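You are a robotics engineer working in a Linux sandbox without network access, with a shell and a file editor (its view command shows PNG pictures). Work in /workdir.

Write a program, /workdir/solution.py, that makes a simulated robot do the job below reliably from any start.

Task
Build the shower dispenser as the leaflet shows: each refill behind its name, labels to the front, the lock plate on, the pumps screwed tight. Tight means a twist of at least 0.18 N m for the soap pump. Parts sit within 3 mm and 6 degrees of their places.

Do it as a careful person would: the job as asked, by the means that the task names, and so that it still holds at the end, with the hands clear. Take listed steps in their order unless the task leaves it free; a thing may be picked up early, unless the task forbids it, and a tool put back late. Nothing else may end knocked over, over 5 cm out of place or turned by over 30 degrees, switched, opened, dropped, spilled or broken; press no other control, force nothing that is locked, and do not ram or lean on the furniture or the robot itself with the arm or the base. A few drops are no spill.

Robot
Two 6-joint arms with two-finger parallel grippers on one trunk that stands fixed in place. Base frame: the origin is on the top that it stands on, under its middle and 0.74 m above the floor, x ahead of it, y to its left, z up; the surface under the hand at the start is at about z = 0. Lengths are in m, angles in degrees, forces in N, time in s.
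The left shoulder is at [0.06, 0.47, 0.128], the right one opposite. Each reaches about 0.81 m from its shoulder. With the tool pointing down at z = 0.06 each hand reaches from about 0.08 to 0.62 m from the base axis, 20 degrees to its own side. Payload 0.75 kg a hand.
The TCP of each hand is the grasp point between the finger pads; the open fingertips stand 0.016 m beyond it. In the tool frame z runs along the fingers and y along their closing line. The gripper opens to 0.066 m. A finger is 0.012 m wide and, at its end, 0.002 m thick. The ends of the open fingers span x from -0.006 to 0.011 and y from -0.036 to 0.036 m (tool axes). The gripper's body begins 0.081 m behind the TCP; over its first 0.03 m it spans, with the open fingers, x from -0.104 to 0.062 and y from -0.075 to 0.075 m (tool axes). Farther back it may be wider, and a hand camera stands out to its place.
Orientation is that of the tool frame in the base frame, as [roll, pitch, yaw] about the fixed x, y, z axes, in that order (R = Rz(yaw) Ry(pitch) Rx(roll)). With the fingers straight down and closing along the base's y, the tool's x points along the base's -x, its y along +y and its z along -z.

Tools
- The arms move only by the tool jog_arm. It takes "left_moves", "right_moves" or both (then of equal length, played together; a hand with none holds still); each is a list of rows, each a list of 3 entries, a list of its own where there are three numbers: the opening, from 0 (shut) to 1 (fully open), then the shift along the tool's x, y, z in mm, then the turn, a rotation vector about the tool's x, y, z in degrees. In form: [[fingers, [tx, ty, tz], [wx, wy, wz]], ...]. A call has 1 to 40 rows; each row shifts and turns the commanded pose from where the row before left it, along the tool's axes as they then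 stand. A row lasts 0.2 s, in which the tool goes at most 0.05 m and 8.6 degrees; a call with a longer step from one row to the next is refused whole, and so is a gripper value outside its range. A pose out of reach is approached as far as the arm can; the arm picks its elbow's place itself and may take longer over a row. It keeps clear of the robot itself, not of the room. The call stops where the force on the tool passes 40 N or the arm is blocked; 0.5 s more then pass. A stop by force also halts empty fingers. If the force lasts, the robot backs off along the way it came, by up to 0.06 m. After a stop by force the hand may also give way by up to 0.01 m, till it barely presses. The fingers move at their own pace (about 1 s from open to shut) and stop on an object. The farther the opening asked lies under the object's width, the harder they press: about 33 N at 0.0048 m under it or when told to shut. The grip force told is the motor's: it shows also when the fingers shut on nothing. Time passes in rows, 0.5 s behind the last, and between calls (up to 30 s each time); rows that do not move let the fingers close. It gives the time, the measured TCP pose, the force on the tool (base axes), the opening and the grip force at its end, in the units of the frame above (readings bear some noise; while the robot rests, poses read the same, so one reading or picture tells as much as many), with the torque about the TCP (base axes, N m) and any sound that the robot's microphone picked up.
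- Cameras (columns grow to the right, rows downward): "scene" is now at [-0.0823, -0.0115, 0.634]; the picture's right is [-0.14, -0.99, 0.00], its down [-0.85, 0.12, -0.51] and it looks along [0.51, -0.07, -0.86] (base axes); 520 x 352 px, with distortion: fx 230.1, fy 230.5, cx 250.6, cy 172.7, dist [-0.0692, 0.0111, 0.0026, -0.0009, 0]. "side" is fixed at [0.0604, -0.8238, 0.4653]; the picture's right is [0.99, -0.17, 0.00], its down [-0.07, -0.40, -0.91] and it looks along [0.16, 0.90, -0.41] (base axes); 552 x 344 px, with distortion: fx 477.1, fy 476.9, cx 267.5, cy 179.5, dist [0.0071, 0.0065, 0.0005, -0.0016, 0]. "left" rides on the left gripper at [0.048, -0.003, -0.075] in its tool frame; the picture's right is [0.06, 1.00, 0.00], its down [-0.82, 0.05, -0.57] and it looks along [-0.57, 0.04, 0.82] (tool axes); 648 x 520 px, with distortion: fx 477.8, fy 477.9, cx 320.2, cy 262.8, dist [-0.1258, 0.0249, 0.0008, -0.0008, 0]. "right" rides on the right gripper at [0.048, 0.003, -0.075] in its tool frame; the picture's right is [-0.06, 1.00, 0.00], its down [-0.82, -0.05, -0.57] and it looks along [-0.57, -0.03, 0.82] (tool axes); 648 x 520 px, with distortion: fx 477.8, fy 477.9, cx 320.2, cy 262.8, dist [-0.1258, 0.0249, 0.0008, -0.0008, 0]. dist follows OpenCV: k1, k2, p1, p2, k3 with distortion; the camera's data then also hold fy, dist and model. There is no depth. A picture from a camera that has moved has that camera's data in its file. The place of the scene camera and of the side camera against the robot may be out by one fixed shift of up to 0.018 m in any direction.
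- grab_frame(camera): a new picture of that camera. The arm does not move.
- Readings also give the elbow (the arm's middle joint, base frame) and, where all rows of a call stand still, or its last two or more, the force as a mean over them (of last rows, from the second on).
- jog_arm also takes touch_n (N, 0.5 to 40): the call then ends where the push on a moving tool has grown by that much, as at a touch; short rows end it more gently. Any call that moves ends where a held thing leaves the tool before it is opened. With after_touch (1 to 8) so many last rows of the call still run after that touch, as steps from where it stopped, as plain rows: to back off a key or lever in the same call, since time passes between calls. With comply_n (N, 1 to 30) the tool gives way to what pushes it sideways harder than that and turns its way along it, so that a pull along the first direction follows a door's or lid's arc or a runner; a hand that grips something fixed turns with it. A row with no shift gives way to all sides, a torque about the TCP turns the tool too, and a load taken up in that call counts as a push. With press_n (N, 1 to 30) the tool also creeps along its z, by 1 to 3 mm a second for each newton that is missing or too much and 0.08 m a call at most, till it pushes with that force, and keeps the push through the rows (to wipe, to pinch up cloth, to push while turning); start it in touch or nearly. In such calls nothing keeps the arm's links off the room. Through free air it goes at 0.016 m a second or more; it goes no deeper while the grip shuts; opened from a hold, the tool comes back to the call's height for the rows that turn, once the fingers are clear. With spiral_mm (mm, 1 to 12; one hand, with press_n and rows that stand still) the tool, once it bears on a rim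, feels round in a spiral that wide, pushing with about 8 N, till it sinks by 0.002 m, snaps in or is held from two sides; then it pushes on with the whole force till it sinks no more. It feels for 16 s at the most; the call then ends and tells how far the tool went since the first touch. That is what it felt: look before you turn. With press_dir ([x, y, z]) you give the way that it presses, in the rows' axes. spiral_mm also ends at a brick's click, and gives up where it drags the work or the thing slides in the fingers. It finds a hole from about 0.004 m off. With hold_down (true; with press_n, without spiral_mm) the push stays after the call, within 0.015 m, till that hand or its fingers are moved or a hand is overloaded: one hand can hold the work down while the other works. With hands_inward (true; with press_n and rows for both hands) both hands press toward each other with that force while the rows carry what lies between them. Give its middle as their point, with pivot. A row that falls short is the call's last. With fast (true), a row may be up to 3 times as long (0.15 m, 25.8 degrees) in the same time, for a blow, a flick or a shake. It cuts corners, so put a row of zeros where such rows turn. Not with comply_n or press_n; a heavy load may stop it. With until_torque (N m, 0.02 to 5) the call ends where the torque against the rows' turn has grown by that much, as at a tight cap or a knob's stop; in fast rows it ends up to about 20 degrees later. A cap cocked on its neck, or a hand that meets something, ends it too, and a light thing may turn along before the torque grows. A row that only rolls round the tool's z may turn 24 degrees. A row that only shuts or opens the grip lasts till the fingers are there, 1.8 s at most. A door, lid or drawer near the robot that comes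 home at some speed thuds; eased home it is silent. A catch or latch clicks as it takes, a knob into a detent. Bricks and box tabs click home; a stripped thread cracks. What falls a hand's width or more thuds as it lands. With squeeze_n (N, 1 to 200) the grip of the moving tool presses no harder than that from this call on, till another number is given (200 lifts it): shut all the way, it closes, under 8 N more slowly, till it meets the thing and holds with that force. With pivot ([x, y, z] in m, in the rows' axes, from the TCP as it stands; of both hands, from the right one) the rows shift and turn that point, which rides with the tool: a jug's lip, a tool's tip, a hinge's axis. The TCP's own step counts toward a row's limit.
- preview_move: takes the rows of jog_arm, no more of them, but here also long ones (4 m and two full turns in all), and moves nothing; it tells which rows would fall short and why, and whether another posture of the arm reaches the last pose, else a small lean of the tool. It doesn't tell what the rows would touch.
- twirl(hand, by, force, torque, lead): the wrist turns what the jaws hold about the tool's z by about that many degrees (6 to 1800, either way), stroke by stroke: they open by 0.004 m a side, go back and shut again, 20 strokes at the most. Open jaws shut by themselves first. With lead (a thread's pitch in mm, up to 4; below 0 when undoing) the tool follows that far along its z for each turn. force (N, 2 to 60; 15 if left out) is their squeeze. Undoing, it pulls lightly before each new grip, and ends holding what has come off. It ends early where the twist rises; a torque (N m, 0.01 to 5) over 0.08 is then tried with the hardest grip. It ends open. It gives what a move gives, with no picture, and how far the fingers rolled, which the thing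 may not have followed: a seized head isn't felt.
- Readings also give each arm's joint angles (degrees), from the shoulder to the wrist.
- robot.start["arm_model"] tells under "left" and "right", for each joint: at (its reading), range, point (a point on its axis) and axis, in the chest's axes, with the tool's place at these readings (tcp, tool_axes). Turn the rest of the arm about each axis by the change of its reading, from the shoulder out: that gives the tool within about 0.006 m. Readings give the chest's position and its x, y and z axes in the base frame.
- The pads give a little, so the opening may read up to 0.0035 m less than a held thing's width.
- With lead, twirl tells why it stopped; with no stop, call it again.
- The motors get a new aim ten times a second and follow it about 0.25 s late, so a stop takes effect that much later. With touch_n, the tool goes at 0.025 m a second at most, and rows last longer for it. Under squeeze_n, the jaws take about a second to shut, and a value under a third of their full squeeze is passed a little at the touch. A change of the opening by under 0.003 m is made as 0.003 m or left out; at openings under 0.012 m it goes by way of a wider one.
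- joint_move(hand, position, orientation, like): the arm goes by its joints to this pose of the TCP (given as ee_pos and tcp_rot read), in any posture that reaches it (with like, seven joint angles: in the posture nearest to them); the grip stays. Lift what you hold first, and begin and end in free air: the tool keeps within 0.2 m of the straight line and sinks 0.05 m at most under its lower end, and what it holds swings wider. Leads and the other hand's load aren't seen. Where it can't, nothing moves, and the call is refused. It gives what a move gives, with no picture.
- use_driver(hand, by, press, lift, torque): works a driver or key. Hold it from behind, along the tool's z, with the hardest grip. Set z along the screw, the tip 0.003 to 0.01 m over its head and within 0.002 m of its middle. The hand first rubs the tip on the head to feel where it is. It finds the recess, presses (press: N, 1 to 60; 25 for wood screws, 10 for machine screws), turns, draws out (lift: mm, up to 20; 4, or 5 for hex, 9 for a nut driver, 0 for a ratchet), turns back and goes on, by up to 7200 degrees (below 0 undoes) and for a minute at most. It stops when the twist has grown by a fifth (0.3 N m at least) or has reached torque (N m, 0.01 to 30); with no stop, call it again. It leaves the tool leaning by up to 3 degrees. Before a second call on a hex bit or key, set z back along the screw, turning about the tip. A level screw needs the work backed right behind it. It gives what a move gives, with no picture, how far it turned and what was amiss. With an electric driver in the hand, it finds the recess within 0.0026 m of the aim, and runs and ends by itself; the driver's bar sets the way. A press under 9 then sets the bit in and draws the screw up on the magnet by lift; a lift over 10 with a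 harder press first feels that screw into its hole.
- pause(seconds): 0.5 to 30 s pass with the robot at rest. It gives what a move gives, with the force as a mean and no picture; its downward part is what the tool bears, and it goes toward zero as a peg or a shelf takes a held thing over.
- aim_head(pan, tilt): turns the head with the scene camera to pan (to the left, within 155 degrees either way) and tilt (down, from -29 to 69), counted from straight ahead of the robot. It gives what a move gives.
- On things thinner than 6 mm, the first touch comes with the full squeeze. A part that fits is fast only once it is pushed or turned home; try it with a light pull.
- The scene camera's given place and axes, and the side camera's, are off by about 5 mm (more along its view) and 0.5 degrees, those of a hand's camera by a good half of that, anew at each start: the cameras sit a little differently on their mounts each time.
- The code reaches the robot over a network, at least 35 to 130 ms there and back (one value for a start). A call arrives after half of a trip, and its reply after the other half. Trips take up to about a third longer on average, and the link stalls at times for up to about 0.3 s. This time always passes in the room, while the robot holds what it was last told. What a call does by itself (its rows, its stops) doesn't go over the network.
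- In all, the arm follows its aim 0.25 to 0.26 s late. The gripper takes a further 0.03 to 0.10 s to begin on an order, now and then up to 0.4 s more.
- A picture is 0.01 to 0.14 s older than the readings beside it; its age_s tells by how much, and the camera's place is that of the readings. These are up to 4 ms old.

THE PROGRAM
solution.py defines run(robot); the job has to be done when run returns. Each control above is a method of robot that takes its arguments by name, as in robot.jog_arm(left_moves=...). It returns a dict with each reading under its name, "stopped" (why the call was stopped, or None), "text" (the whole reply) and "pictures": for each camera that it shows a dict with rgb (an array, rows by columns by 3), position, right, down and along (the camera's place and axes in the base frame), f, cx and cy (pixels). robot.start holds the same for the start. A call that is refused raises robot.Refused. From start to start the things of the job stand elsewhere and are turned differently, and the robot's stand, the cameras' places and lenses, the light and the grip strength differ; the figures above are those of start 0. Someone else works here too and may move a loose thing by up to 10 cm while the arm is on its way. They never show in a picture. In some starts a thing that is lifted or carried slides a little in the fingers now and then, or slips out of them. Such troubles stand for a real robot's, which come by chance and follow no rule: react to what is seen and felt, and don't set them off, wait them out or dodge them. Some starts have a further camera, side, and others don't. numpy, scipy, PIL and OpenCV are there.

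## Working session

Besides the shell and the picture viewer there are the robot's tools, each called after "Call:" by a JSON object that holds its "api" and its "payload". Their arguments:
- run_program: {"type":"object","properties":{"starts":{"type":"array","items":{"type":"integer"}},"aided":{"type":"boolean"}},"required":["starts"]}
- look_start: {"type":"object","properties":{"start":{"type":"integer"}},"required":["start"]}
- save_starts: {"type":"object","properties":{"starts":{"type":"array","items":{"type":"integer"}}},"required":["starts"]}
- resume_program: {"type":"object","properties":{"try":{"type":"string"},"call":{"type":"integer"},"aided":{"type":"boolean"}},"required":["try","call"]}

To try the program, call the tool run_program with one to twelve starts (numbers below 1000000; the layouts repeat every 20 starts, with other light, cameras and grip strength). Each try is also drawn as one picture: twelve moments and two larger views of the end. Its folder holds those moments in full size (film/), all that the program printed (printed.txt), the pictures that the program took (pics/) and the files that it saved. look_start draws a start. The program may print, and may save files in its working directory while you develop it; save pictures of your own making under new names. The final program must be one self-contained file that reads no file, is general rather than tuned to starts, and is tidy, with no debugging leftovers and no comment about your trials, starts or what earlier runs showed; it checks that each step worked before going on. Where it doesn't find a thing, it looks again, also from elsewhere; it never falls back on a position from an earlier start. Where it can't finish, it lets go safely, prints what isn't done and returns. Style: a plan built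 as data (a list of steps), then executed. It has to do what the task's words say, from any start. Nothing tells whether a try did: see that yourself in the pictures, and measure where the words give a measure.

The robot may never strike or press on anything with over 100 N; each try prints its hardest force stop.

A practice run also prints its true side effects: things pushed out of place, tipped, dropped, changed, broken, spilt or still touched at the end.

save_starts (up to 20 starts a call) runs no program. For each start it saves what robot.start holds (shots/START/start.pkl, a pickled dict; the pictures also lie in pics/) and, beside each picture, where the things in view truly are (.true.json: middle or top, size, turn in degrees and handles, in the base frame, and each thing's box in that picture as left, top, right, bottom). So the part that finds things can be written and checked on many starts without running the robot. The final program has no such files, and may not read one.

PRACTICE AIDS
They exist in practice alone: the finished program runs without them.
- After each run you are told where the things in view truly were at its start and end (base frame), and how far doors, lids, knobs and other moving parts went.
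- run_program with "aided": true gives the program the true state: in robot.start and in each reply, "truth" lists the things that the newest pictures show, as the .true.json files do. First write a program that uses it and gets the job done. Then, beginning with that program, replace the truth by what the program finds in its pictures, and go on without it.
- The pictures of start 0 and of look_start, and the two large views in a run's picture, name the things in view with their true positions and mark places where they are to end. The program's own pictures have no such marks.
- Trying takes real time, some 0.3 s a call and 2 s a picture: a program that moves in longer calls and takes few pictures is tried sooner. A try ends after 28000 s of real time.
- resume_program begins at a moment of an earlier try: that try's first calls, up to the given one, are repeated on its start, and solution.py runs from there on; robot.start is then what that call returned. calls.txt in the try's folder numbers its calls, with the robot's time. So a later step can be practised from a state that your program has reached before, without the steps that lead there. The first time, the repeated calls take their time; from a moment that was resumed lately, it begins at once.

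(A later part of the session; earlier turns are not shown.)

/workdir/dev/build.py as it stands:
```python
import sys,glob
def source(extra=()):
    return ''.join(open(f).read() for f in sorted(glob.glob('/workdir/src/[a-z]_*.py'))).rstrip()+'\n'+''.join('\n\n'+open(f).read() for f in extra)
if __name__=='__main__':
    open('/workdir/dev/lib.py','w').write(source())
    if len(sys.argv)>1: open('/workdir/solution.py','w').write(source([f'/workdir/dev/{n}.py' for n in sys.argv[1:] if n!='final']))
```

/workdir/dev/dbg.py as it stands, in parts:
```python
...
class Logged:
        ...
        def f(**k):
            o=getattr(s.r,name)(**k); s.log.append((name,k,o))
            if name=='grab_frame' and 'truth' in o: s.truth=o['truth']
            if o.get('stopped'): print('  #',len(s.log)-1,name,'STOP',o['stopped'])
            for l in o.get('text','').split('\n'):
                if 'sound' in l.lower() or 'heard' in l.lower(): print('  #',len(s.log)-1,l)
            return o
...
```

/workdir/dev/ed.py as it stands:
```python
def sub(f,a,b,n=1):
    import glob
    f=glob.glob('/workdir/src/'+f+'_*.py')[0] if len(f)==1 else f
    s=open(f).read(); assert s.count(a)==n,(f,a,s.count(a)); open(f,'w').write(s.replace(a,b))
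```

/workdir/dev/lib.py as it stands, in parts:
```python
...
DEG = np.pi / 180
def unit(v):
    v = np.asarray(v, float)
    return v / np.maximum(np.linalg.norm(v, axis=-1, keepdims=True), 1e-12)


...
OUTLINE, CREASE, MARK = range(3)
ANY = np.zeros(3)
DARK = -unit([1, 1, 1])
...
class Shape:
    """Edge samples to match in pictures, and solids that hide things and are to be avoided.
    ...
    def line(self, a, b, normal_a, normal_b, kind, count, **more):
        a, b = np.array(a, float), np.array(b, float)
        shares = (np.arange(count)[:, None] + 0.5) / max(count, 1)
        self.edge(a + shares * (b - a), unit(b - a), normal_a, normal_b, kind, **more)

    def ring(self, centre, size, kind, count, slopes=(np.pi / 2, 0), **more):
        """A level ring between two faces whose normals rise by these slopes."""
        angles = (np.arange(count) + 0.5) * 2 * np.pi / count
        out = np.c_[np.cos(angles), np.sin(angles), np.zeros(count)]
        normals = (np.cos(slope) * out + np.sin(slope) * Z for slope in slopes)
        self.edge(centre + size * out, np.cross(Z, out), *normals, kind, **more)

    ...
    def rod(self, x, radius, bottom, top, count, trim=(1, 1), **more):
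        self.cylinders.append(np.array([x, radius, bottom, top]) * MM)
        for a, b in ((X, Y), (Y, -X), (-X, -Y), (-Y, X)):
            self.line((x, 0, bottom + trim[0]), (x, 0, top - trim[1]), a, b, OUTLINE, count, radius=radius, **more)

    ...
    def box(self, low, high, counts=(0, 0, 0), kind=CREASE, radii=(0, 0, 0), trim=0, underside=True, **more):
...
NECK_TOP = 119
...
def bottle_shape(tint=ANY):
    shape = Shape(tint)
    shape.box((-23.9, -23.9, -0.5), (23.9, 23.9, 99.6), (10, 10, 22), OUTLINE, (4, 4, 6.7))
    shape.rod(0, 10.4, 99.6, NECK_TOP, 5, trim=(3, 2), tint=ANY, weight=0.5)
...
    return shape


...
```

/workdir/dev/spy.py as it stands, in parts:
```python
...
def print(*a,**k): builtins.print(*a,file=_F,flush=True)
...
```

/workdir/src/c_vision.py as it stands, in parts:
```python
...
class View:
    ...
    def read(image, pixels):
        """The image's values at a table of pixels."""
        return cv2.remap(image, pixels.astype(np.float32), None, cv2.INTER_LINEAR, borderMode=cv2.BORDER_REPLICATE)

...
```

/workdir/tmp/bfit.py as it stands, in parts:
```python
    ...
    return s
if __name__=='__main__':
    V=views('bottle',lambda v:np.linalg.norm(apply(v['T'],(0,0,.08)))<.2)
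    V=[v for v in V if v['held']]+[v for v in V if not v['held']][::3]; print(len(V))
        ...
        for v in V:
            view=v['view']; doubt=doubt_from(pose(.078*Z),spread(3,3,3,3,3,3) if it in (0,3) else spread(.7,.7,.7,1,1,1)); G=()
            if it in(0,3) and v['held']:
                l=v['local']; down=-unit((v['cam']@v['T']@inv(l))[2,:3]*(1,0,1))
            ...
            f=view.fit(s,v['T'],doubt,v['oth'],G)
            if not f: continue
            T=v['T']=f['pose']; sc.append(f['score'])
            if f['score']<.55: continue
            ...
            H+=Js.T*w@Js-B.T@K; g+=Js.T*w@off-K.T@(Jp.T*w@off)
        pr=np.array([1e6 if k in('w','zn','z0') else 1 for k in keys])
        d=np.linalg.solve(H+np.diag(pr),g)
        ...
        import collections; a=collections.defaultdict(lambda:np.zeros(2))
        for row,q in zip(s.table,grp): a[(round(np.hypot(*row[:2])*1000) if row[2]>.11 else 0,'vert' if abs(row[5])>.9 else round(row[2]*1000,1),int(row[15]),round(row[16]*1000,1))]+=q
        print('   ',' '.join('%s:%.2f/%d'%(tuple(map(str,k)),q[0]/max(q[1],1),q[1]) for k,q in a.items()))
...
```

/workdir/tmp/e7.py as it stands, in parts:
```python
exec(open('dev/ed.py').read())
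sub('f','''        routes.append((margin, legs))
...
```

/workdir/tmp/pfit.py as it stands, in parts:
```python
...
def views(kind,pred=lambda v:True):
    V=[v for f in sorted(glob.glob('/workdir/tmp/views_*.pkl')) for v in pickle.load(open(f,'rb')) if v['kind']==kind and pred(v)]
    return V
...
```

```bash
cd /workdir; cat > tmp/e.py <<'E'
exec(open('dev/ed.py').read())
sub('b','''    shape.box((-23.9, -23.9, -0.5), (23.9, 23.9, 99.6), (10, 10, 22), OUTLINE, (4, 4, 6.7))
    shape.rod(0, 10.4, 99.6, NECK_TOP, 5, trim=(3, 2), tint=ANY, weight=0.5)
    shape.ring((0, 0, NECK_TOP), 10.4, OUTLINE, 24, tint=ANY, weight=0.5)
    shape.ring((0, 0, 118), 7.3, MARK, 20, tint=DARK)
''','''    shape.box((-23.9, -23.9, 0), (23.9, 23.9, 98), (0, 0, 22), OUTLINE, (0, 0, 6.5), trim=4)
    for out in (X, Y, -X, -Y):
        ends = 17 * np.outer((-1, 1), np.cross(Z, out))
        shape.line(*(ends + 23.9 * out), -Z, out, OUTLINE, 10)
        shape.line(*(ends + 18.9 * out + 95.2 * Z), Z, out, OUTLINE, 10, radius=5)
        shape.line(*(ends + 22.6 * out + 98.75 * Z), unit(out + 0.6 * Z), Z, MARK, 8, tint=ANY, weight=0.5)
    shape.rod(0, 10.5, 98, NECK_TOP - 1, 5, trim=(5, 1), tint=ANY, weight=0.5)
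    shape.ring((0, 0, NECK_TOP), 10.5, OUTLINE, 24, tint=ANY, weight=0.5)
    shape.ring((0, 0, NECK_TOP - 1.1), 7.45, MARK, 20, (125 * DEG, 0), tint=DARK)
''')
E
python tmp/e.py; python dev/build.py; python - <<'E'
exec(open('/workdir/tmp/pfit.py').read().split('P0=')[0])
print([(v['run'][9:],v['call'],round(v['score'],2)) for v in views('plate',lambda v:v['held'])])
E
python tmp/z.py plate 0:274 5:192 5:212 3:306
```

```text
[('0', 251, np.float64(0.64)), ('0', 255, np.float64(0.71)), ('0', 261, np.float64(0.7)), ('0', 265, np.float64(0.74)), ('0', 274, np.float64(0.64)), ('11', 184, np.float64(0.72)), ('11', 188, np.float64(0.75)), ('11', 192, np.float64(0.68)), ('11', 196, np.float64(0.72)), ('11', 206, np.float64(0.66)), ('14', 254, np.float64(0.71)), ('14', 258, np.float64(0.67)), ('14', 262, np.float64(0.68)), ('14', 267, np.float64(0.67)), ('14', 276, np.float64(0.6)), ('3', 306, np.float64(0.74)), ('3', 310, np.float64(0.73)), ('3', 316, np.float64(0.71)), ('3', 321, np.float64(0.73)), ('3', 332, np.float64(0.72)), ('5', 192, np.float64(0.63)), ('5', 196, np.float64(0.67)), ('5', 200, np.float64(0.6)), ('5', 203, np.float64(0.67)), ('5', 212, np.float64(0.7)), ('9', 187, np.float64(0.69)), ('9', 191, np.float64(0.71)), ('9', 195, np.float64(0.71)), ('9', 200, np.float64(0.68)), ('9', 212, np.float64(0.7))]
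0.719801323511428
0.6582232288459876
0.8289063500819596
0.7380644268101664
```

View /workdir/tmp/m.png

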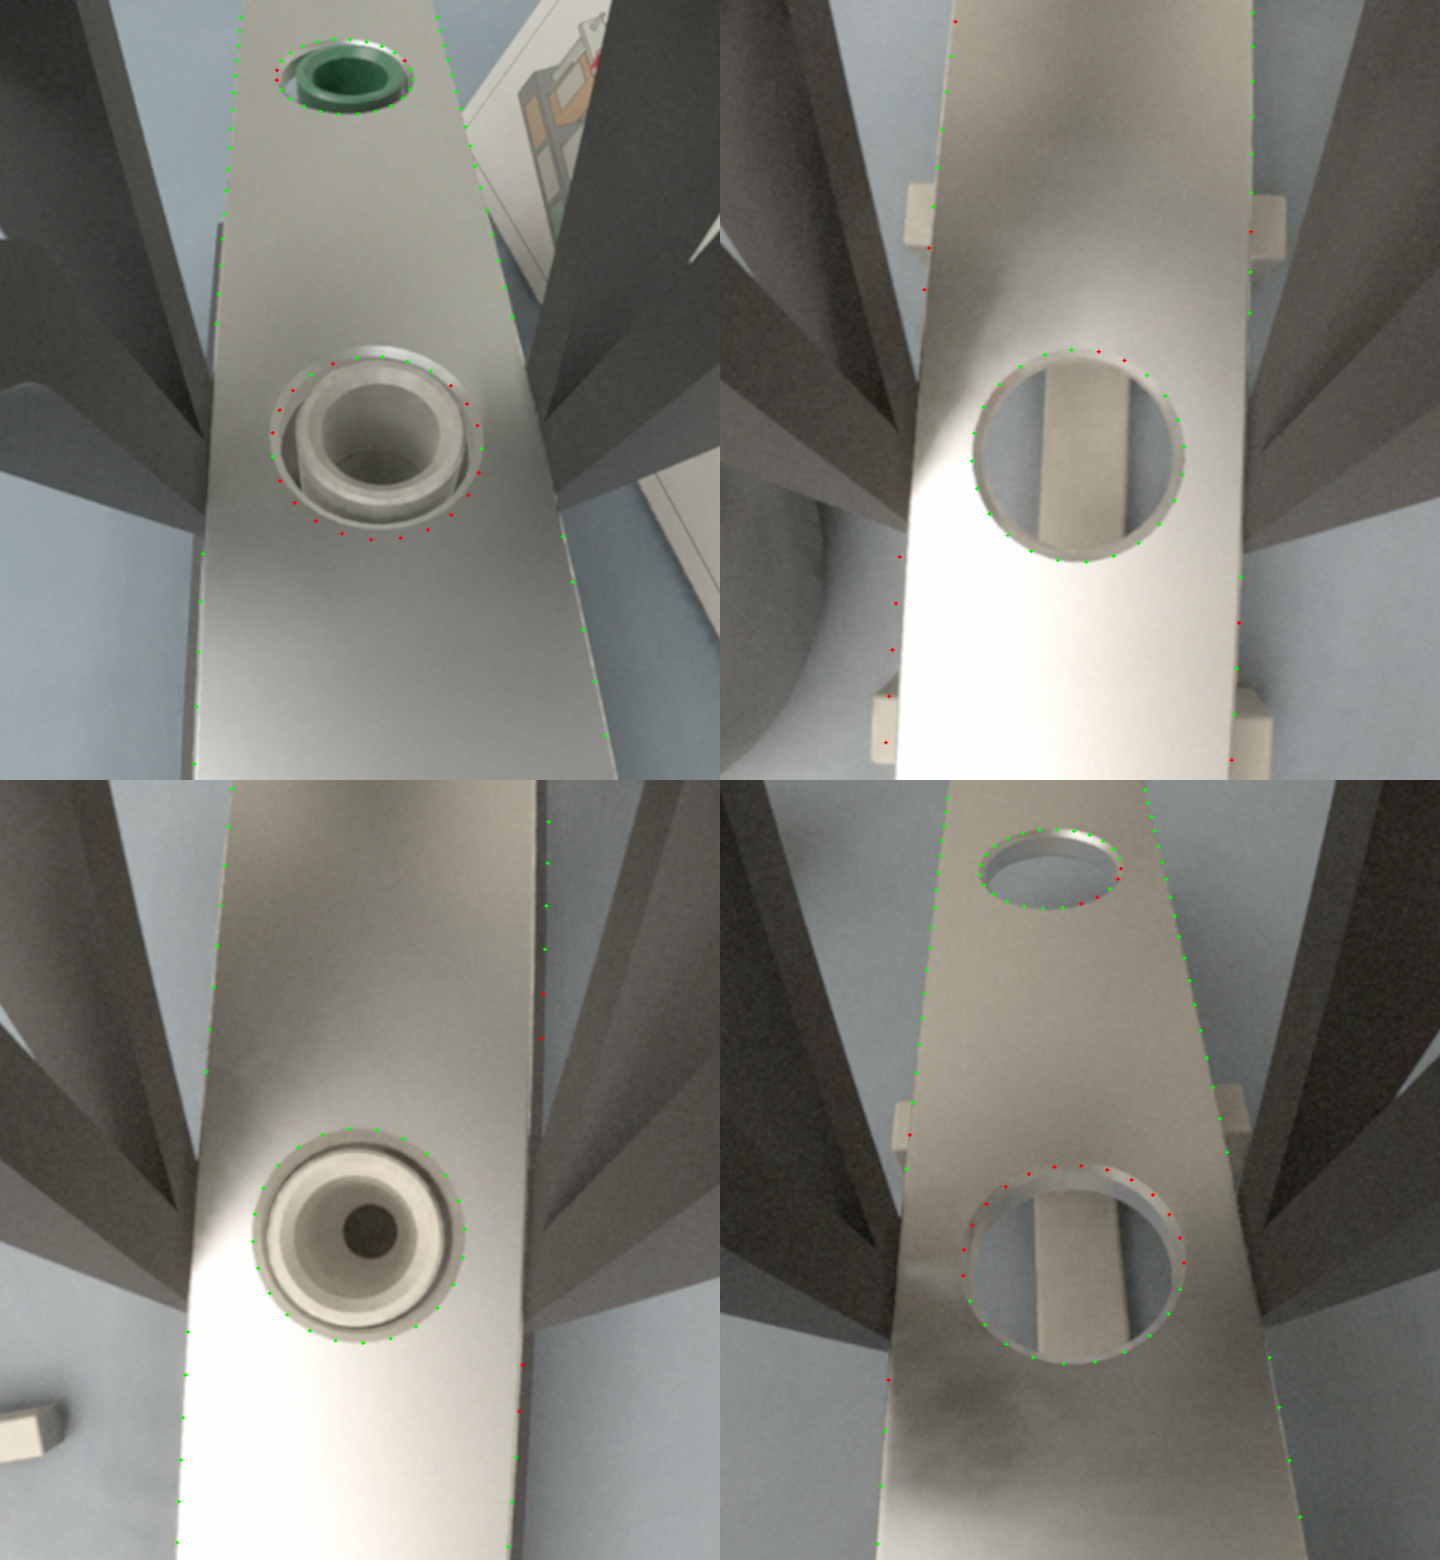

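```bash
cd /workdir; python - <<'E'
s=open('tmp/bfit.py').read()
a=s.index('P0=dict'); b=s.index("if __name__")
s=s[:a]+'''P0=dict(L=139.8,w=20.7,rh=13,ri=12,zi=5,rp=5,rb=12,zb=0.5)
def shp(p,tint=ANY):
    s=Shape(tint)
    s.box((-p['L'],-p['w'],0),(p['L'],p['w'],6),(50,8,0),trim=2,underside=False)
    for x in (0,80,-80):
        s.ring((x,0,6),p['rh'],MARK,24,tint=-tint)
        s.ring((x,0,p['zi']),p['ri'],MARK,24,(135*DEG,0),tint=-tint)
    for x in (128,-128): s.ring((x,0,6),p['rp'],MARK,12,tint=-tint)
    return s
'''+s[b:].replace("('w','zn','z0')","()").replace("'bottle'","'plate'").replace("(0,0,.08)))<.2","(0,0,0)))<.25").replace(".078*Z",".003*Z").replace("it in (0,3)","0").replace("it in(0,3)","0").replace("round(np.hypot(*row[:2])*1000) if row[2]>.11 else 0,'vert' if abs(row[5])>.9 else round(row[2]*1000,1)","abs(row[0])>.12,'vert' if abs(row[5])>.9 else round(row[2]*1000,1)").replace('bfit','plfit').replace('[::3]','[::2]').replace("round(row[2]*1000,1),int","round(row[2]*1000,1),int")
s=s.replace("if not f: continue","if not f or f['count']<25: continue").replace("sc.append(f['score'])","sc.append(f['score']) if v['held'] else 0")
open('tmp/plfit.py','w').write(s)
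E
export OMP_NUM_THREADS=1 OPENBLAS_NUM_THREADS=1; time python tmp/plfit.py
```

```text
151
0 [0.63 0.67 0.7  0.72 0.74] {'L': 139.96, 'w': 20.86, 'rh': 13.19, 'ri': 12.0, 'zi': 5.0, 'rp': 5.28, 'rb': 12.0, 'zb': 0.5}
    ('True', '6.0', '1', '0.0'):0.82/878 ('False', '6.0', '1', '0.0'):0.87/5732 ('False', '6.0', '2', '0.0'):0.63/2404 ('False', '5.0', '2', '0.0'):0.00/0 ('True', '6.0', '2', '0.0'):0.62/619
1 [0.68 0.73 0.75 0.77 0.8 ] {'L': 139.72, 'w': 20.87, 'rh': 13.27, 'ri': 12.0, 'zi': 5.0, 'rp': 5.53, 'rb': 12.0, 'zb': 0.5}
    ('True', '6.0', '1', '0.0'):0.85/881 ('False', '6.0', '1', '0.0'):0.88/5738 ('False', '6.0', '2', '0.0'):0.71/2412 ('False', '5.0', '2', '0.0'):0.00/0 ('True', '6.0', '2', '0.0'):0.74/641
2 [0.69 0.76 0.79 0.83 0.86] {'L': 139.59, 'w': 20.85, 'rh': 13.31, 'ri': 12.0, 'zi': 5.0, 'rp': 5.61, 'rb': 12.0, 'zb': 0.5}
    ('True', '6.0', '1', '0.0'):0.86/883 ('False', '6.0', '1', '0.0'):0.88/5745 ('False', '6.0', '2', '0.0'):0.76/2420 ('False', '5.0', '2', '0.0'):0.00/0 ('True', '6.0', '2', '0.0'):0.87/647
3 [0.73 0.77 0.8  0.86 0.89] {'L': 139.6, 'w': 20.84, 'rh': 13.33, 'ri': 12.0, 'zi': 5.0, 'rp': 5.6, 'rb': 12.0, 'zb': 0.5}
    ('True', '6.0', '1', '0.0'):0.87/883 ('False', '6.0', '1', '0.0'):0.88/5752 ('False', '6.0', '2', '0.0'):0.78/2422 ('False', '5.0', '2', '0.0'):0.00/0 ('True', '6.0', '2', '0.0'):0.89/649
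4 [0.73 0.78 0.83 0.87 0.91] {'L': 139.6, 'w': 20.84, 'rh': 13.34, 'ri': 12.0, 'zi': 5.0, 'rp': 5.6, 'rb': 12.0, 'zb': 0.5}
    ('True', '6.0', '1', '0.0'):0.87/881 ('False', '6.0', '1', '0.0'):0.88/5757 ('False', '6.0', '2', '0.0'):0.79/2425 ('False', '5.0', '2', '0.0'):0.00/0 ('True', '6.0', '2', '0.0'):0.89/648
real	1m0.445s
user	0m56.778s
sys	0m5.379s
```

```bash
cd /workdir; sed -i 's/P0=dict(L=139.8,w=20.7,rh=13,ri=12,zi=5,rp=5,rb=12,zb=0.5)/P0=dict(L=139.6,w=20.85,rh=13.35,ri=12,zi=4.8,rp=5.6)/; s/    for x in (0,80,-80):/    s.boxes[0][1][2]=.0045\n    for x in (0,80,-80):/' tmp/plfit.py; export OMP_NUM_THREADS=1 OPENBLAS_NUM_THREADS=1; time python tmp/plfit.py
```

```text
151
0 [0.61 0.65 0.69 0.74 0.78] {'L': 139.6, 'w': 20.83, 'rh': 13.34, 'ri': 12.26, 'zi': 4.87, 'rp': 5.6}
    ('True', '6.0', '1', '0.0'):0.86/884 ('False', '6.0', '1', '0.0'):0.87/5753 ('False', '6.0', '2', '0.0'):0.78/2433 ('False', '4.8', '2', '0.0'):0.40/1794 ('True', '6.0', '2', '0.0'):0.89/647
1 [0.72 0.75 0.79 0.82 0.83] {'L': 139.59, 'w': 20.83, 'rh': 13.35, 'ri': 12.38, 'zi': 4.87, 'rp': 5.6}
    ('True', '6.0', '1', '0.0'):0.86/884 ('False', '6.0', '1', '0.0'):0.87/5751 ('False', '6.0', '2', '0.0'):0.80/2427 ('False', '4.9', '2', '0.0'):0.63/1855 ('True', '6.0', '2', '0.0'):0.89/644
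2 [0.76 0.78 0.81 0.83 0.86] {'L': 139.59, 'w': 20.83, 'rh': 13.35, 'ri': 12.4, 'zi': 4.85, 'rp': 5.6}
    ('True', '6.0', '1', '0.0'):0.87/885 ('False', '6.0', '1', '0.0'):0.88/5755 ('False', '6.0', '2', '0.0'):0.81/2428 ('False', '4.9', '2', '0.0'):0.67/1886 ('True', '6.0', '2', '0.0'):0.89/646
3 [0.76 0.78 0.8  0.83 0.86] {'L': 139.59, 'w': 20.83, 'rh': 13.35, 'ri': 12.41, 'zi': 4.84, 'rp': 5.6}
    ('True', '6.0', '1', '0.0'):0.87/884 ('False', '6.0', '1', '0.0'):0.88/5752 ('False', '6.0', '2', '0.0'):0.81/2430 ('False', '4.8', '2', '0.0'):0.68/1889 ('True', '6.0', '2', '0.0'):0.89/646
4 [0.76 0.77 0.8  0.83 0.86] {'L': 139.59, 'w': 20.83, 'rh': 13.35, 'ri': 12.42, 'zi': 4.84, 'rp': 5.6}
    ('True', '6.0', '1', '0.0'):0.87/885 ('False', '6.0', '1', '0.0'):0.88/5752 ('False', '6.0', '2', '0.0'):0.81/2426 ('False', '4.8', '2', '0.0'):0.67/1890 ('True', '6.0', '2', '0.0'):0.89/647
real	1m17.999s
user	1m11.687s
sys	0m7.530s
```

```bash
cd /workdir && wc -l src/* && cat src/a_base.py src/b_shapes.py
```

```text
   158 src/a_base.py
   294 src/b_shapes.py
   271 src/c_vision.py
   208 src/d_world.py
   182 src/e_room.py
   254 src/f_plan.py
   163 src/g_arm.py
   298 src/h_eyes.py
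   246 src/i_hands.py
   184 src/j_job.py
  2258 total
import contextlib
import copy
import functools
import itertools
from dataclasses import dataclass

import cv2
import numpy as np

# ---------------------------------------------------------------- geometry

X, Y, Z = np.eye(3)
MM = 0.001
DEG = np.pi / 180


def unit(v):
    v = np.asarray(v, float)
    return v / np.maximum(np.linalg.norm(v, axis=-1, keepdims=True), 1e-12)


def dot(a, b):
    return np.einsum("...i,...i", a, b)


def wrap(angle):
    return (angle + np.pi) % (2 * np.pi) - np.pi


def rot(vector):
    """Rotation matrix of a rotation vector."""
    return cv2.Rodrigues(np.array(vector, float))[0]


def rotvec(R):
    skew = np.array([R[2, 1] - R[1, 2], R[0, 2] - R[2, 0], R[1, 0] - R[0, 1]]) / 2
    if np.trace(R) > 0:
        return unit(skew) * np.arctan2(np.linalg.norm(skew), (np.trace(R) - 1) / 2)
    return cv2.Rodrigues(np.ascontiguousarray(R))[0].ravel()


def pose(p=(0, 0, 0), R=np.eye(3)):
    T = np.eye(4)
    T[:3, :3], T[:3, 3] = R, p
    return T


def turned(vector):
    return pose(R=rot(vector))


def inv(T):
    return pose(-T[:3, 3] @ T[:3, :3], T[:3, :3].T)


def apply(T, points):
    return np.asarray(points) @ T[:3, :3].T + T[:3, 3]


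def exp(d):
    """Pose of a shift and a rotation vector."""
    return pose(d[:3], rot(d[3:]))


def log(T):
    return np.r_[T[:3, 3], rotvec(T[:3, :3])]


def adjoint(T):
    """Takes a small motion from the frame T to the frame that T is given in."""
    A = np.zeros((6, 6))
    A[:3, :3] = A[3:, 3:] = T[:3, :3]
    A[:3, 3:] = np.cross(T[:3, 3], T[:3, :3].T).T
    return A


def raised(T, height):
    return pose(height * Z) @ T


def about(point, vector):
    """The motion that turns by a rotation vector about a point."""
    return pose(point) @ turned(vector) @ pose(-point)


def heading(R):
    """The part of a rotation that turns about z."""
    return np.arctan2(R[1, 0] - R[0, 1], R[0, 0] + R[1, 1])


def angle_between(a, b):
    return np.arccos(np.clip(dot(a, b), -1, 1))


def apart(A, B):
    """The distance and the angle between two poses."""
    way = log(inv(A) @ B)
    return np.linalg.norm(way[:3]), np.linalg.norm(way[3:])


def cheapest(entries, count=None):
    """Entries that begin with a cost, in its order."""
    return sorted(entries, key=lambda entry: entry[0])[:count]


def spread(x, y, z, rx, ry, rz):
    """Standard deviations of a pose, given in mm and degrees."""
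    return np.array([x * MM, y * MM, z * MM, rx * DEG, ry * DEG, rz * DEG])


# ---------------------------------------------------------------- arm kinematics

DOWN = turned(np.pi * Y)
UPPER_ARM = np.array([0.0595, 0, 0.300])
FOREARM = 0.300
WRIST_TO_TCP = 0.1997
JOINT_RANGE = DEG * np.array([[-170, 170], [-100, 66], [25, 165], [-165, 165], [15, 121], [-169, 169]])
JOINT_STOPS = JOINT_RANGE + DEG * np.array([[-2, 2], [-2, 2], [-6, 2], [-2, 2], [-2, 2], [-2, 2]])
SHOULDER = {"left": np.array([0.06, 0.47, 0.128]), "right": np.array([0.06, -0.47, 0.128])}


def chain(side, q):
    """The tool's pose, the joints' axes and a point on each axis."""
    R, axes = np.eye(3), []
    turns = []
    for axis, angle in zip((Z, Y, Y, Z, Y, Z), q):
        axes.append(R @ axis)
        R = R @ rot(axis * angle)
        turns.append(R)
    shoulder = SHOULDER[side]
    elbow = shoulder + turns[1] @ UPPER_ARM
    wrist = elbow + FOREARM * turns[2][:, 2]
    points = [shoulder, shoulder, elbow, wrist, wrist, wrist]
    return pose(wrist + WRIST_TO_TCP * R[:, 2], R), np.array(axes), np.array(points)


def forward(side, q):
    return chain(side, q)[0]


def inverse(side, T):
    """Joint angles, elbow up; the elbow comes out straight where T is out of reach."""
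    wrist = T[:3, 3] - WRIST_TO_TCP * T[:3, 2] - SHOULDER[side]
    upper, crank = np.linalg.norm(UPPER_ARM), np.arctan2(UPPER_ARM[0], UPPER_ARM[2])
    bend = np.arccos(np.clip((wrist @ wrist - upper ** 2 - FOREARM ** 2) / (2 * upper * FOREARM), -1, 1))
    waist = np.arctan2(wrist[1], wrist[0])
    lift = (np.arctan2(np.hypot(*wrist[:2]), wrist[2]) - crank
            - np.arctan2(FOREARM * np.sin(bend), upper + FOREARM * np.cos(bend)))
    M = (rot(Z * waist) @ rot(Y * (lift + bend + crank))).T @ T[:3, :3]
    return np.array([waist, lift, bend + crank, np.arctan2(M[1, 2], M[0, 2]),
                     np.arccos(np.clip(M[2, 2], -1, 1)), np.arctan2(M[2, 1], -M[2, 0])])


def room_in_joints(q, limits=JOINT_RANGE):
    """How far the joints are from their limits; below 0 beyond them."""
    return min((q - limits[:, 0]).min(), (limits[:, 1] - q).min())


# ---------------------------------------------------------------- shapes of the things (mm)

OUTLINE, CREASE, MARK = range(3)
ANY = np.zeros(3)
DARK = -unit([1, 1, 1])
CREAM = unit([1, 0.45, -0.2])


class Shape:
    """Edge samples to match in pictures, and solids that hide things and are to be avoided.

    An edge sample has a place, a direction, the normals of its two faces, a rounding radius
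    and a tint: the way in which the colour inside the edge differs from the one outside.
    """

    def __init__(self, tint):
        self.tint, self.table, self.boxes, self.cylinders = tint, np.zeros((0, 18)), [], []

    def edge(self, points, along, normal_a, normal_b, kind, radius=0, tint=None, weight=1):
        columns = (points * MM, along, normal_a, normal_b, self.tint if tint is None else tint,
                   (kind, radius * MM, weight))
        self.table = np.r_[self.table, np.hstack([np.broadcast_to(c, points.shape) for c in columns])]

    def line(self, a, b, normal_a, normal_b, kind, count, **more):
        a, b = np.array(a, float), np.array(b, float)
        shares = (np.arange(count)[:, None] + 0.5) / max(count, 1)
        self.edge(a + shares * (b - a), unit(b - a), normal_a, normal_b, kind, **more)

    def ring(self, centre, size, kind, count, slopes=(np.pi / 2, 0), **more):
        """A level ring between two faces whose normals rise by these slopes."""
        angles = (np.arange(count) + 0.5) * 2 * np.pi / count
        out = np.c_[np.cos(angles), np.sin(angles), np.zeros(count)]
        normals = (np.cos(slope) * out + np.sin(slope) * Z for slope in slopes)
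        self.edge(centre + size * out, np.cross(Z, out), *normals, kind, **more)

    def patch(self, centre, u, v, normal, counts, **more):
        for (a, b), count, sign in ((s, n, k) for s, n in zip(((u, v), (v, u)), counts) for k in (-1, 1)):
            middle = centre + sign * b
            self.line(middle - 0.9 * a, middle + 0.9 * a, normal, sign * unit(b), MARK, count, **more)

    def rod(self, x, radius, bottom, top, count, trim=(1, 1), **more):
        self.cylinders.append(np.array([x, radius, bottom, top]) * MM)
        for a, b in ((X, Y), (Y, -X), (-X, -Y), (-Y, X)):
            self.line((x, 0, bottom + trim[0]), (x, 0, top - trim[1]), a, b, OUTLINE, count, radius=radius, **more)

    def lathe(self, profile, count, top=OUTLINE):
        """A turned body; its profile of radii and heights runs from the bottom up."""
        slopes = [-np.pi / 2]
        for (r0, z0), (r1, z1) in itertools.pairwise(profile):
            self.rod(0, min(r0, r1), z0, z1, 6 * (r0 == r1))
            slopes.append(np.arctan2(r0 - r1, z1 - z0))
        for (radius, z), pair in zip(profile, itertools.pairwise(slopes + [np.pi / 2])):
            self.ring((0, 0, z), radius, top if z == profile[-1][1] else OUTLINE, count, pair)

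    def box(self, low, high, counts=(0, 0, 0), kind=CREASE, radii=(0, 0, 0), trim=0, underside=True, **more):
        low, high, axes = np.array(low, float), np.array(high, float), np.eye(3)
        self.boxes.append((low * MM, high * MM, max(radii) * MM))
        for i, sj, sk in itertools.product(range(3), (-1, 1), (-1, 1)):
            j, k = (i + 1) % 3, (i + 2) % 3
            normal_a, normal_b = sj * axes[j], sk * axes[k]
            if underside or normal_a[2] + normal_b[2] >= 0:
                middle = (low + high) / 2 + (normal_a + normal_b) * ((high - low) / 2 - radii[i])
                half = axes[i] * ((high - low)[i] / 2 - max(trim, radii[j], radii[k]))
                self.line(middle - half, middle + half, normal_a, normal_b, kind, counts[i], radius=radii[i], **more)

    def edges(self, eye):
        """Edge points as seen from eye, with their outward direction and whether they show."""
        centre, along, normal_a, normal_b, tint = np.hsplit(self.table[:, :15], 5)
        kind, radius, weight = self.table[:, 15:].T
        across = eye - centre - dot(eye - centre, along)[:, None] * along
        out = np.cross(along, unit(across))
        out *= np.where(dot(out, normal_a + normal_b) < 0, -1, 1)[:, None]
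        sine = np.minimum(radius / np.maximum(np.linalg.norm(across, axis=1), 1e-6), 0.9)[:, None]
        out = out * np.sqrt(1 - sine ** 2) + unit(across) * sine
        points = centre + radius[:, None] * out
        sight = unit(eye - points)
        face_a, face_b = dot(sight, normal_a), dot(sight, normal_b)
        outline, mark = face_a * face_b < 0, kind == MARK
        shows = np.select([kind == OUTLINE, mark], [outline, face_a > 0.15], np.maximum(face_a, face_b) > 0.03)
        off_surface = np.where(mark[:, None], normal_a, np.where(outline[:, None], out, normal_a + normal_b))
        plain = outline | mark
        return {"points": points, "along": along, "out": np.where(mark[:, None], normal_b, out),
                "probe": points + 1.2 * MM * off_surface, "tint": tint * plain[:, None],
                "weight": weight * np.where(plain, 1, 0.5), "shows": shows & (abs(dot(sight, along)) < 0.98)}

    def hides(self, points, eye):
        """Which points have a solid between them and the eye."""
        ray = eye - points + 1e-9
        hidden = np.zeros(len(points), bool)
        for low, high, radius in self.boxes:
            inset = 0.3 * radius * (X + Y)
            a, b = (low + inset - points) / ray, (high - inset - points) / ray
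            hidden |= np.maximum(np.minimum(a, b).max(1), 0) < np.minimum(np.maximum(a, b).min(1), 1)
        for x, radius, bottom, top in self.cylinders:
            start, flat = points[:, :2] - (x, 0), ray[:, :2]
            square = dot(flat, flat)
            middle = -dot(start, flat) / square
            half = np.sqrt(np.maximum(middle ** 2 - (dot(start, start) - radius ** 2) / square, 0))
            a, b = (bottom - points[:, 2]) / ray[:, 2], (top - points[:, 2]) / ray[:, 2]
            hidden |= (np.maximum(np.maximum(middle - half, np.minimum(a, b)), 0)
                       < np.minimum(np.minimum(middle + half, np.maximum(a, b)), 1))
        return hidden

    def bounds(self):
        """The lowest and the highest corner of each solid."""
        return np.array([box[:2] for box in self.boxes]
                        + [((x - r, -r, bottom), (x + r, r, top)) for x, r, bottom, top in self.cylinders])

    def corners(self):
        return np.array([list(itertools.product(*bounds.T)) for bounds in self.bounds()])

    def centre(self):
        bounds = self.bounds()
        return (bounds.min((0, 1)) + bounds.max((0, 1))) / 2

    def near(self, points, margin):
        """Which points lie within a margin of the box round all solids."""
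        bounds = self.bounds()
        return ((points > bounds.min((0, 1)) - margin) & (points < bounds.max((0, 1)) + margin)).all(-1)

    def distance(self, points):
        """Signed distance of points from the solids."""
        gaps = [(abs(points - (low + high) / 2) - (high - low) / 2 + radius, radius)
                for low, high, radius in self.boxes]
        gaps += [(np.c_[np.hypot(points[:, 0] - x, points[:, 1]) - radius,
                        abs(points[:, 2] - (bottom + top) / 2) - (top - bottom) / 2], 0)
                 for x, radius, bottom, top in self.cylinders]
        return np.min([np.linalg.norm(np.maximum(gap, 0), axis=1) + np.minimum(gap.max(1), 0) - radius
                       for gap, radius in gaps], axis=0)


PITCH = 80
POCKETS = (-PITCH, 0, PITCH)
POST = 128
POCKET_FLOOR = 14
POST_SHOULDER = 113.6
NECK_TOP = 119
SPOUT_BOX = ((-4.35, -28.5, 108.1), (4.35, -9, 114.9))
STAND_HOLES = (-65, 0, 65)
SIGN = {"height": 20.75, "out": 42, "half": (28, 9), "least": 0.3}
LABEL = {"height": 63.6, "out": 23.9, "half": (13, 20), "least": 1}
REFILLS = {
    "shampoo": {"tint": unit([1, -0.1, -0.8]), "hue": (0.77, 0.21)},
    "body wash": {"tint": unit([-0.6, 0.45, -0.7]), "hue": (0.18, 0.57)},
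    "conditioner": {"tint": CREAM, "hue": (0.4, 0.34)},
}


def refill_of_hue(hue):
    return min(REFILLS, key=lambda name: np.linalg.norm(hue - REFILLS[name]["hue"]))


def holder_shape(sides=(), filled=()):
    """The holder, with its name signs on the given sides along y and the rims of its empty pockets."""
    shape = Shape(DARK)
    shape.box((-144.7, -42, 3), (144.7, 42, 39.75), (50, 16, 6), trim=3)
    shape.boxes[0][1][2] = 38.2 * MM
    for x in POCKETS:
        if x not in filled:
            shape.patch((x, 0, 38.2), 24.65 * X, 24.65 * Y, Z, (8, 8))
        for side in sides:
            shape.patch((x, side * SIGN["out"], SIGN["height"]), 35 * X, 12.8 * Z, side * Y, (8, 3), tint=ANY)
    for x in (-POST, POST):
        shape.rod(x, 6.95, 39.75, POST_SHOULDER, 12, trim=(10, 2), tint=ANY)
        shape.rod(x, 4, POST_SHOULDER, 137, 5, trim=(2, 1), tint=ANY)
        shape.ring((x, 0, POST_SHOULDER), 6.95, CREASE, 12, tint=ANY, weight=0.5)
    return shape


def bottle_shape(tint=ANY):
    shape = Shape(tint)
    shape.box((-23.9, -23.9, 0), (23.9, 23.9, 98), (0, 0, 22), OUTLINE, (0, 0, 6.5), trim=4)
    for out in (X, Y, -X, -Y):
        ends = 17 * np.outer((-1, 1), np.cross(Z, out))
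        shape.line(*(ends + 23.9 * out), -Z, out, OUTLINE, 10)
        shape.line(*(ends + 18.9 * out + 95.2 * Z), Z, out, OUTLINE, 10, radius=5)
        shape.line(*(ends + 22.6 * out + 98.75 * Z), unit(out + 0.6 * Z), Z, MARK, 8, tint=ANY, weight=0.5)
    shape.rod(0, 10.5, 98, NECK_TOP - 1, 5, trim=(5, 1), tint=ANY, weight=0.5)
    shape.ring((0, 0, NECK_TOP), 10.5, OUTLINE, 24, tint=ANY, weight=0.5)
    shape.ring((0, 0, NECK_TOP - 1.1), 7.45, MARK, 20, (125 * DEG, 0), tint=DARK)
    return shape


def plate_shape(tint=ANY):
    shape = Shape(tint)
    shape.box((-139.8, -20.7, 0), (139.8, 20.7, 6), (50, 8, 0), trim=2, underside=False)
    for x, size, count in ((0, 13, 24), (PITCH, 13, 24), (-PITCH, 13, 24), (POST, 5, 12), (-POST, 5, 12)):
        shape.ring((x, 0, 6), size, MARK, count, tint=-tint)
    return shape


def pump_shape(tint=ANY):
    shape = Shape(tint)
    shape.lathe([(15.3, 74.8), (15.3, 92.2), (12.9, 94.2)], 32, top=CREASE)
    shape.rod(0, 4.5, 94.2, 103.1, 0)
    shape.lathe([(8.9, 103.1), (10.4, 105.2), (10.4, 113.9), (8.9, 116)], 24)
    shape.box(*SPOUT_BOX, (3, 7, 2), OUTLINE, (1.7, 1.7, 1.7))
    shape.rod(0, 2.7, 0, 74.8, 14, trim=(2, 12), tint=-tint)
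    shape.ring((0, 0, 0), 2.7, OUTLINE, 8, (-np.pi / 2, 0), tint=-tint)
    return shape


def stand_shape():
    shape = Shape(CREAM)
    shape.box((-21.75, -84.8, 7), (21.75, 84.8, 74), (8, 24, 8), trim=3, underside=False, weight=0.5)
    shape.box((-45, -90, 0), (45, 90, 7), (18, 40, 0), OUTLINE, trim=8)
    return shape


def leaflet_shape():
    """The leaflet's board; the room behind it counts as solid."""
    shape = Shape(CREAM)
    shape.box((-210, 0, 0), (210, 3, 303), (40, 0, 30), OUTLINE, trim=5)
    shape.boxes[0][1][1] = 120 * MM
    return shape


def finger_shape(opening):
    """The outline of both fingers, in the tool's frame."""
    shape = Shape(DARK)
    for sign in (-1, 1):
        for a, b, out, count in (((8, -0.05, 15.85), (0.5, -0.13, 15.7), -Y, 8),
                                 ((8.8, 2.67, 13.8), (13.52, 13.21, -10), X, 16),
                                 ((-3.54, 0.43, 10), (-18.14, 4.53, -30), -Y, 16)):
            a, b, out = (v * (1, sign, 1) for v in (a + opening / MM / 2 * Y, b + opening / MM / 2 * Y, out))
            shape.line(a, b, unit(X - Z), out, MARK, count)
    return shape


FINGER_HULLS = MM * np.array([
    [(9, 0, 16), (8.4, 2, 16), (-1, 0, 16), (20, 27, -42), (-24, 6, -46), (-24, 45, -46)],
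    [(19, 4, -33), (19, 60, -33), (-10, 4, -30), (-24, 6, -46), (-24, 60, -46), (10, 60, -50)]])


def plain_shape(boxes=(), rods=()):
    shape = Shape(ANY)
    for low, high in boxes:
        shape.box(low, high)
    for x, radius, bottom, top in rods:
        shape.rod(x, radius, bottom, top, 0)
    return shape


ARM_BASE = plain_shape([((-190, -50, 0), (0, 50, 60))], [(0, 95, 0, 45), (0, 55, 45, 170)])
PLATE_REST = plain_shape([((-51, -34, -16), (-39, 34, -1)), ((39, -34, -16), (51, 34, -1)),
                          ((-39, -6, -16), (39, 6, -8))])
SPOUT = plain_shape([SPOUT_BOX])
FIXTURES = {
    "mast": ((0, 0, 0), plain_shape(rods=[(0, 50, 0, 110), (-25, 40, 110, 250), (-65, 42, 250, 400)])),
    "left base": (SHOULDER["left"] * (1, 1, 0), ARM_BASE),
    "right base": (SHOULDER["right"] * (1, 1, 0), ARM_BASE),
}
WALLS = {
    "left wall": ((0, 0.59, 0), plain_shape([((-500, 0, 0), (900, 300, 900))])),
    "right wall": ((0, -0.61, 0), plain_shape([((-500, -300, 0), (900, 0, 900))])),
    "back wall": ((0.63, 0, 0), plain_shape([((0, -900, 0), (300, 900, 900))])),
}


def balls_in_box(low, high, radius):
    """Balls (x, y, z, radius; m) that fill a box given in mm."""
    ticks = [np.linspace(a + radius, b - radius, int(np.ceil((b - a - 2 * radius) / (1.5 * radius))) + 1)
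             if b - a > 2 * radius else [(a + b) / 2] for a, b in zip(low, high)]
    return MM * np.array([(*point, radius) for point in itertools.product(*ticks)])


def one_finger():
    balls = []
    for z in (15, 10, 5, 0, -6, -13, -21, -30, -40, -52, -66):
        share = min((16 - z) / 58, 1)
        inner, outer = 6 * share, 2 + 27 * share
        radius = max((outer - inner) / 2, 1.5)
        balls.append(balls_in_box((-1 - 26 * share, inner, z), (9 + 11 * share, outer, z), radius))
    return np.vstack(balls)


def finger_balls(opening):
    balls = FINGER_BALLS + (0, opening / 2, 0, 0)
    return np.r_[balls, balls * (1, -1, 1, 1)]


FINGER_BALLS = one_finger()
HAND_BALLS = np.vstack([balls_in_box((-26, -77, -112), (18, 77, -76), 18),
                        balls_in_box((15, -14, -98), (62, 14, -70), 14),
                        balls_in_box((-36, -28, -225), (26, 28, -105), 29),
                        balls_in_box((-108, -24, -142), (-30, 24, -97), 20)]) + (0, 0, 0, 7 * MM)
CARRIED_BALLS = {
    "bottle": np.r_[balls_in_box((-24.5, -24.5, 0), (24.5, 24.5, 100), 10), [[0, 0, 0.11, 0.011]]],
    "plate": balls_in_box((-141, -22, -1), (141, 22, 7), 5),
    "pump": np.r_[balls_in_box((-3, -3, 0), (3, 3, 78), 3), balls_in_box((-15, -15, 75), (15, 15, 116), 10),
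                  balls_in_box((-4, -30, 108), (4, -9, 116), 4)],
}
```

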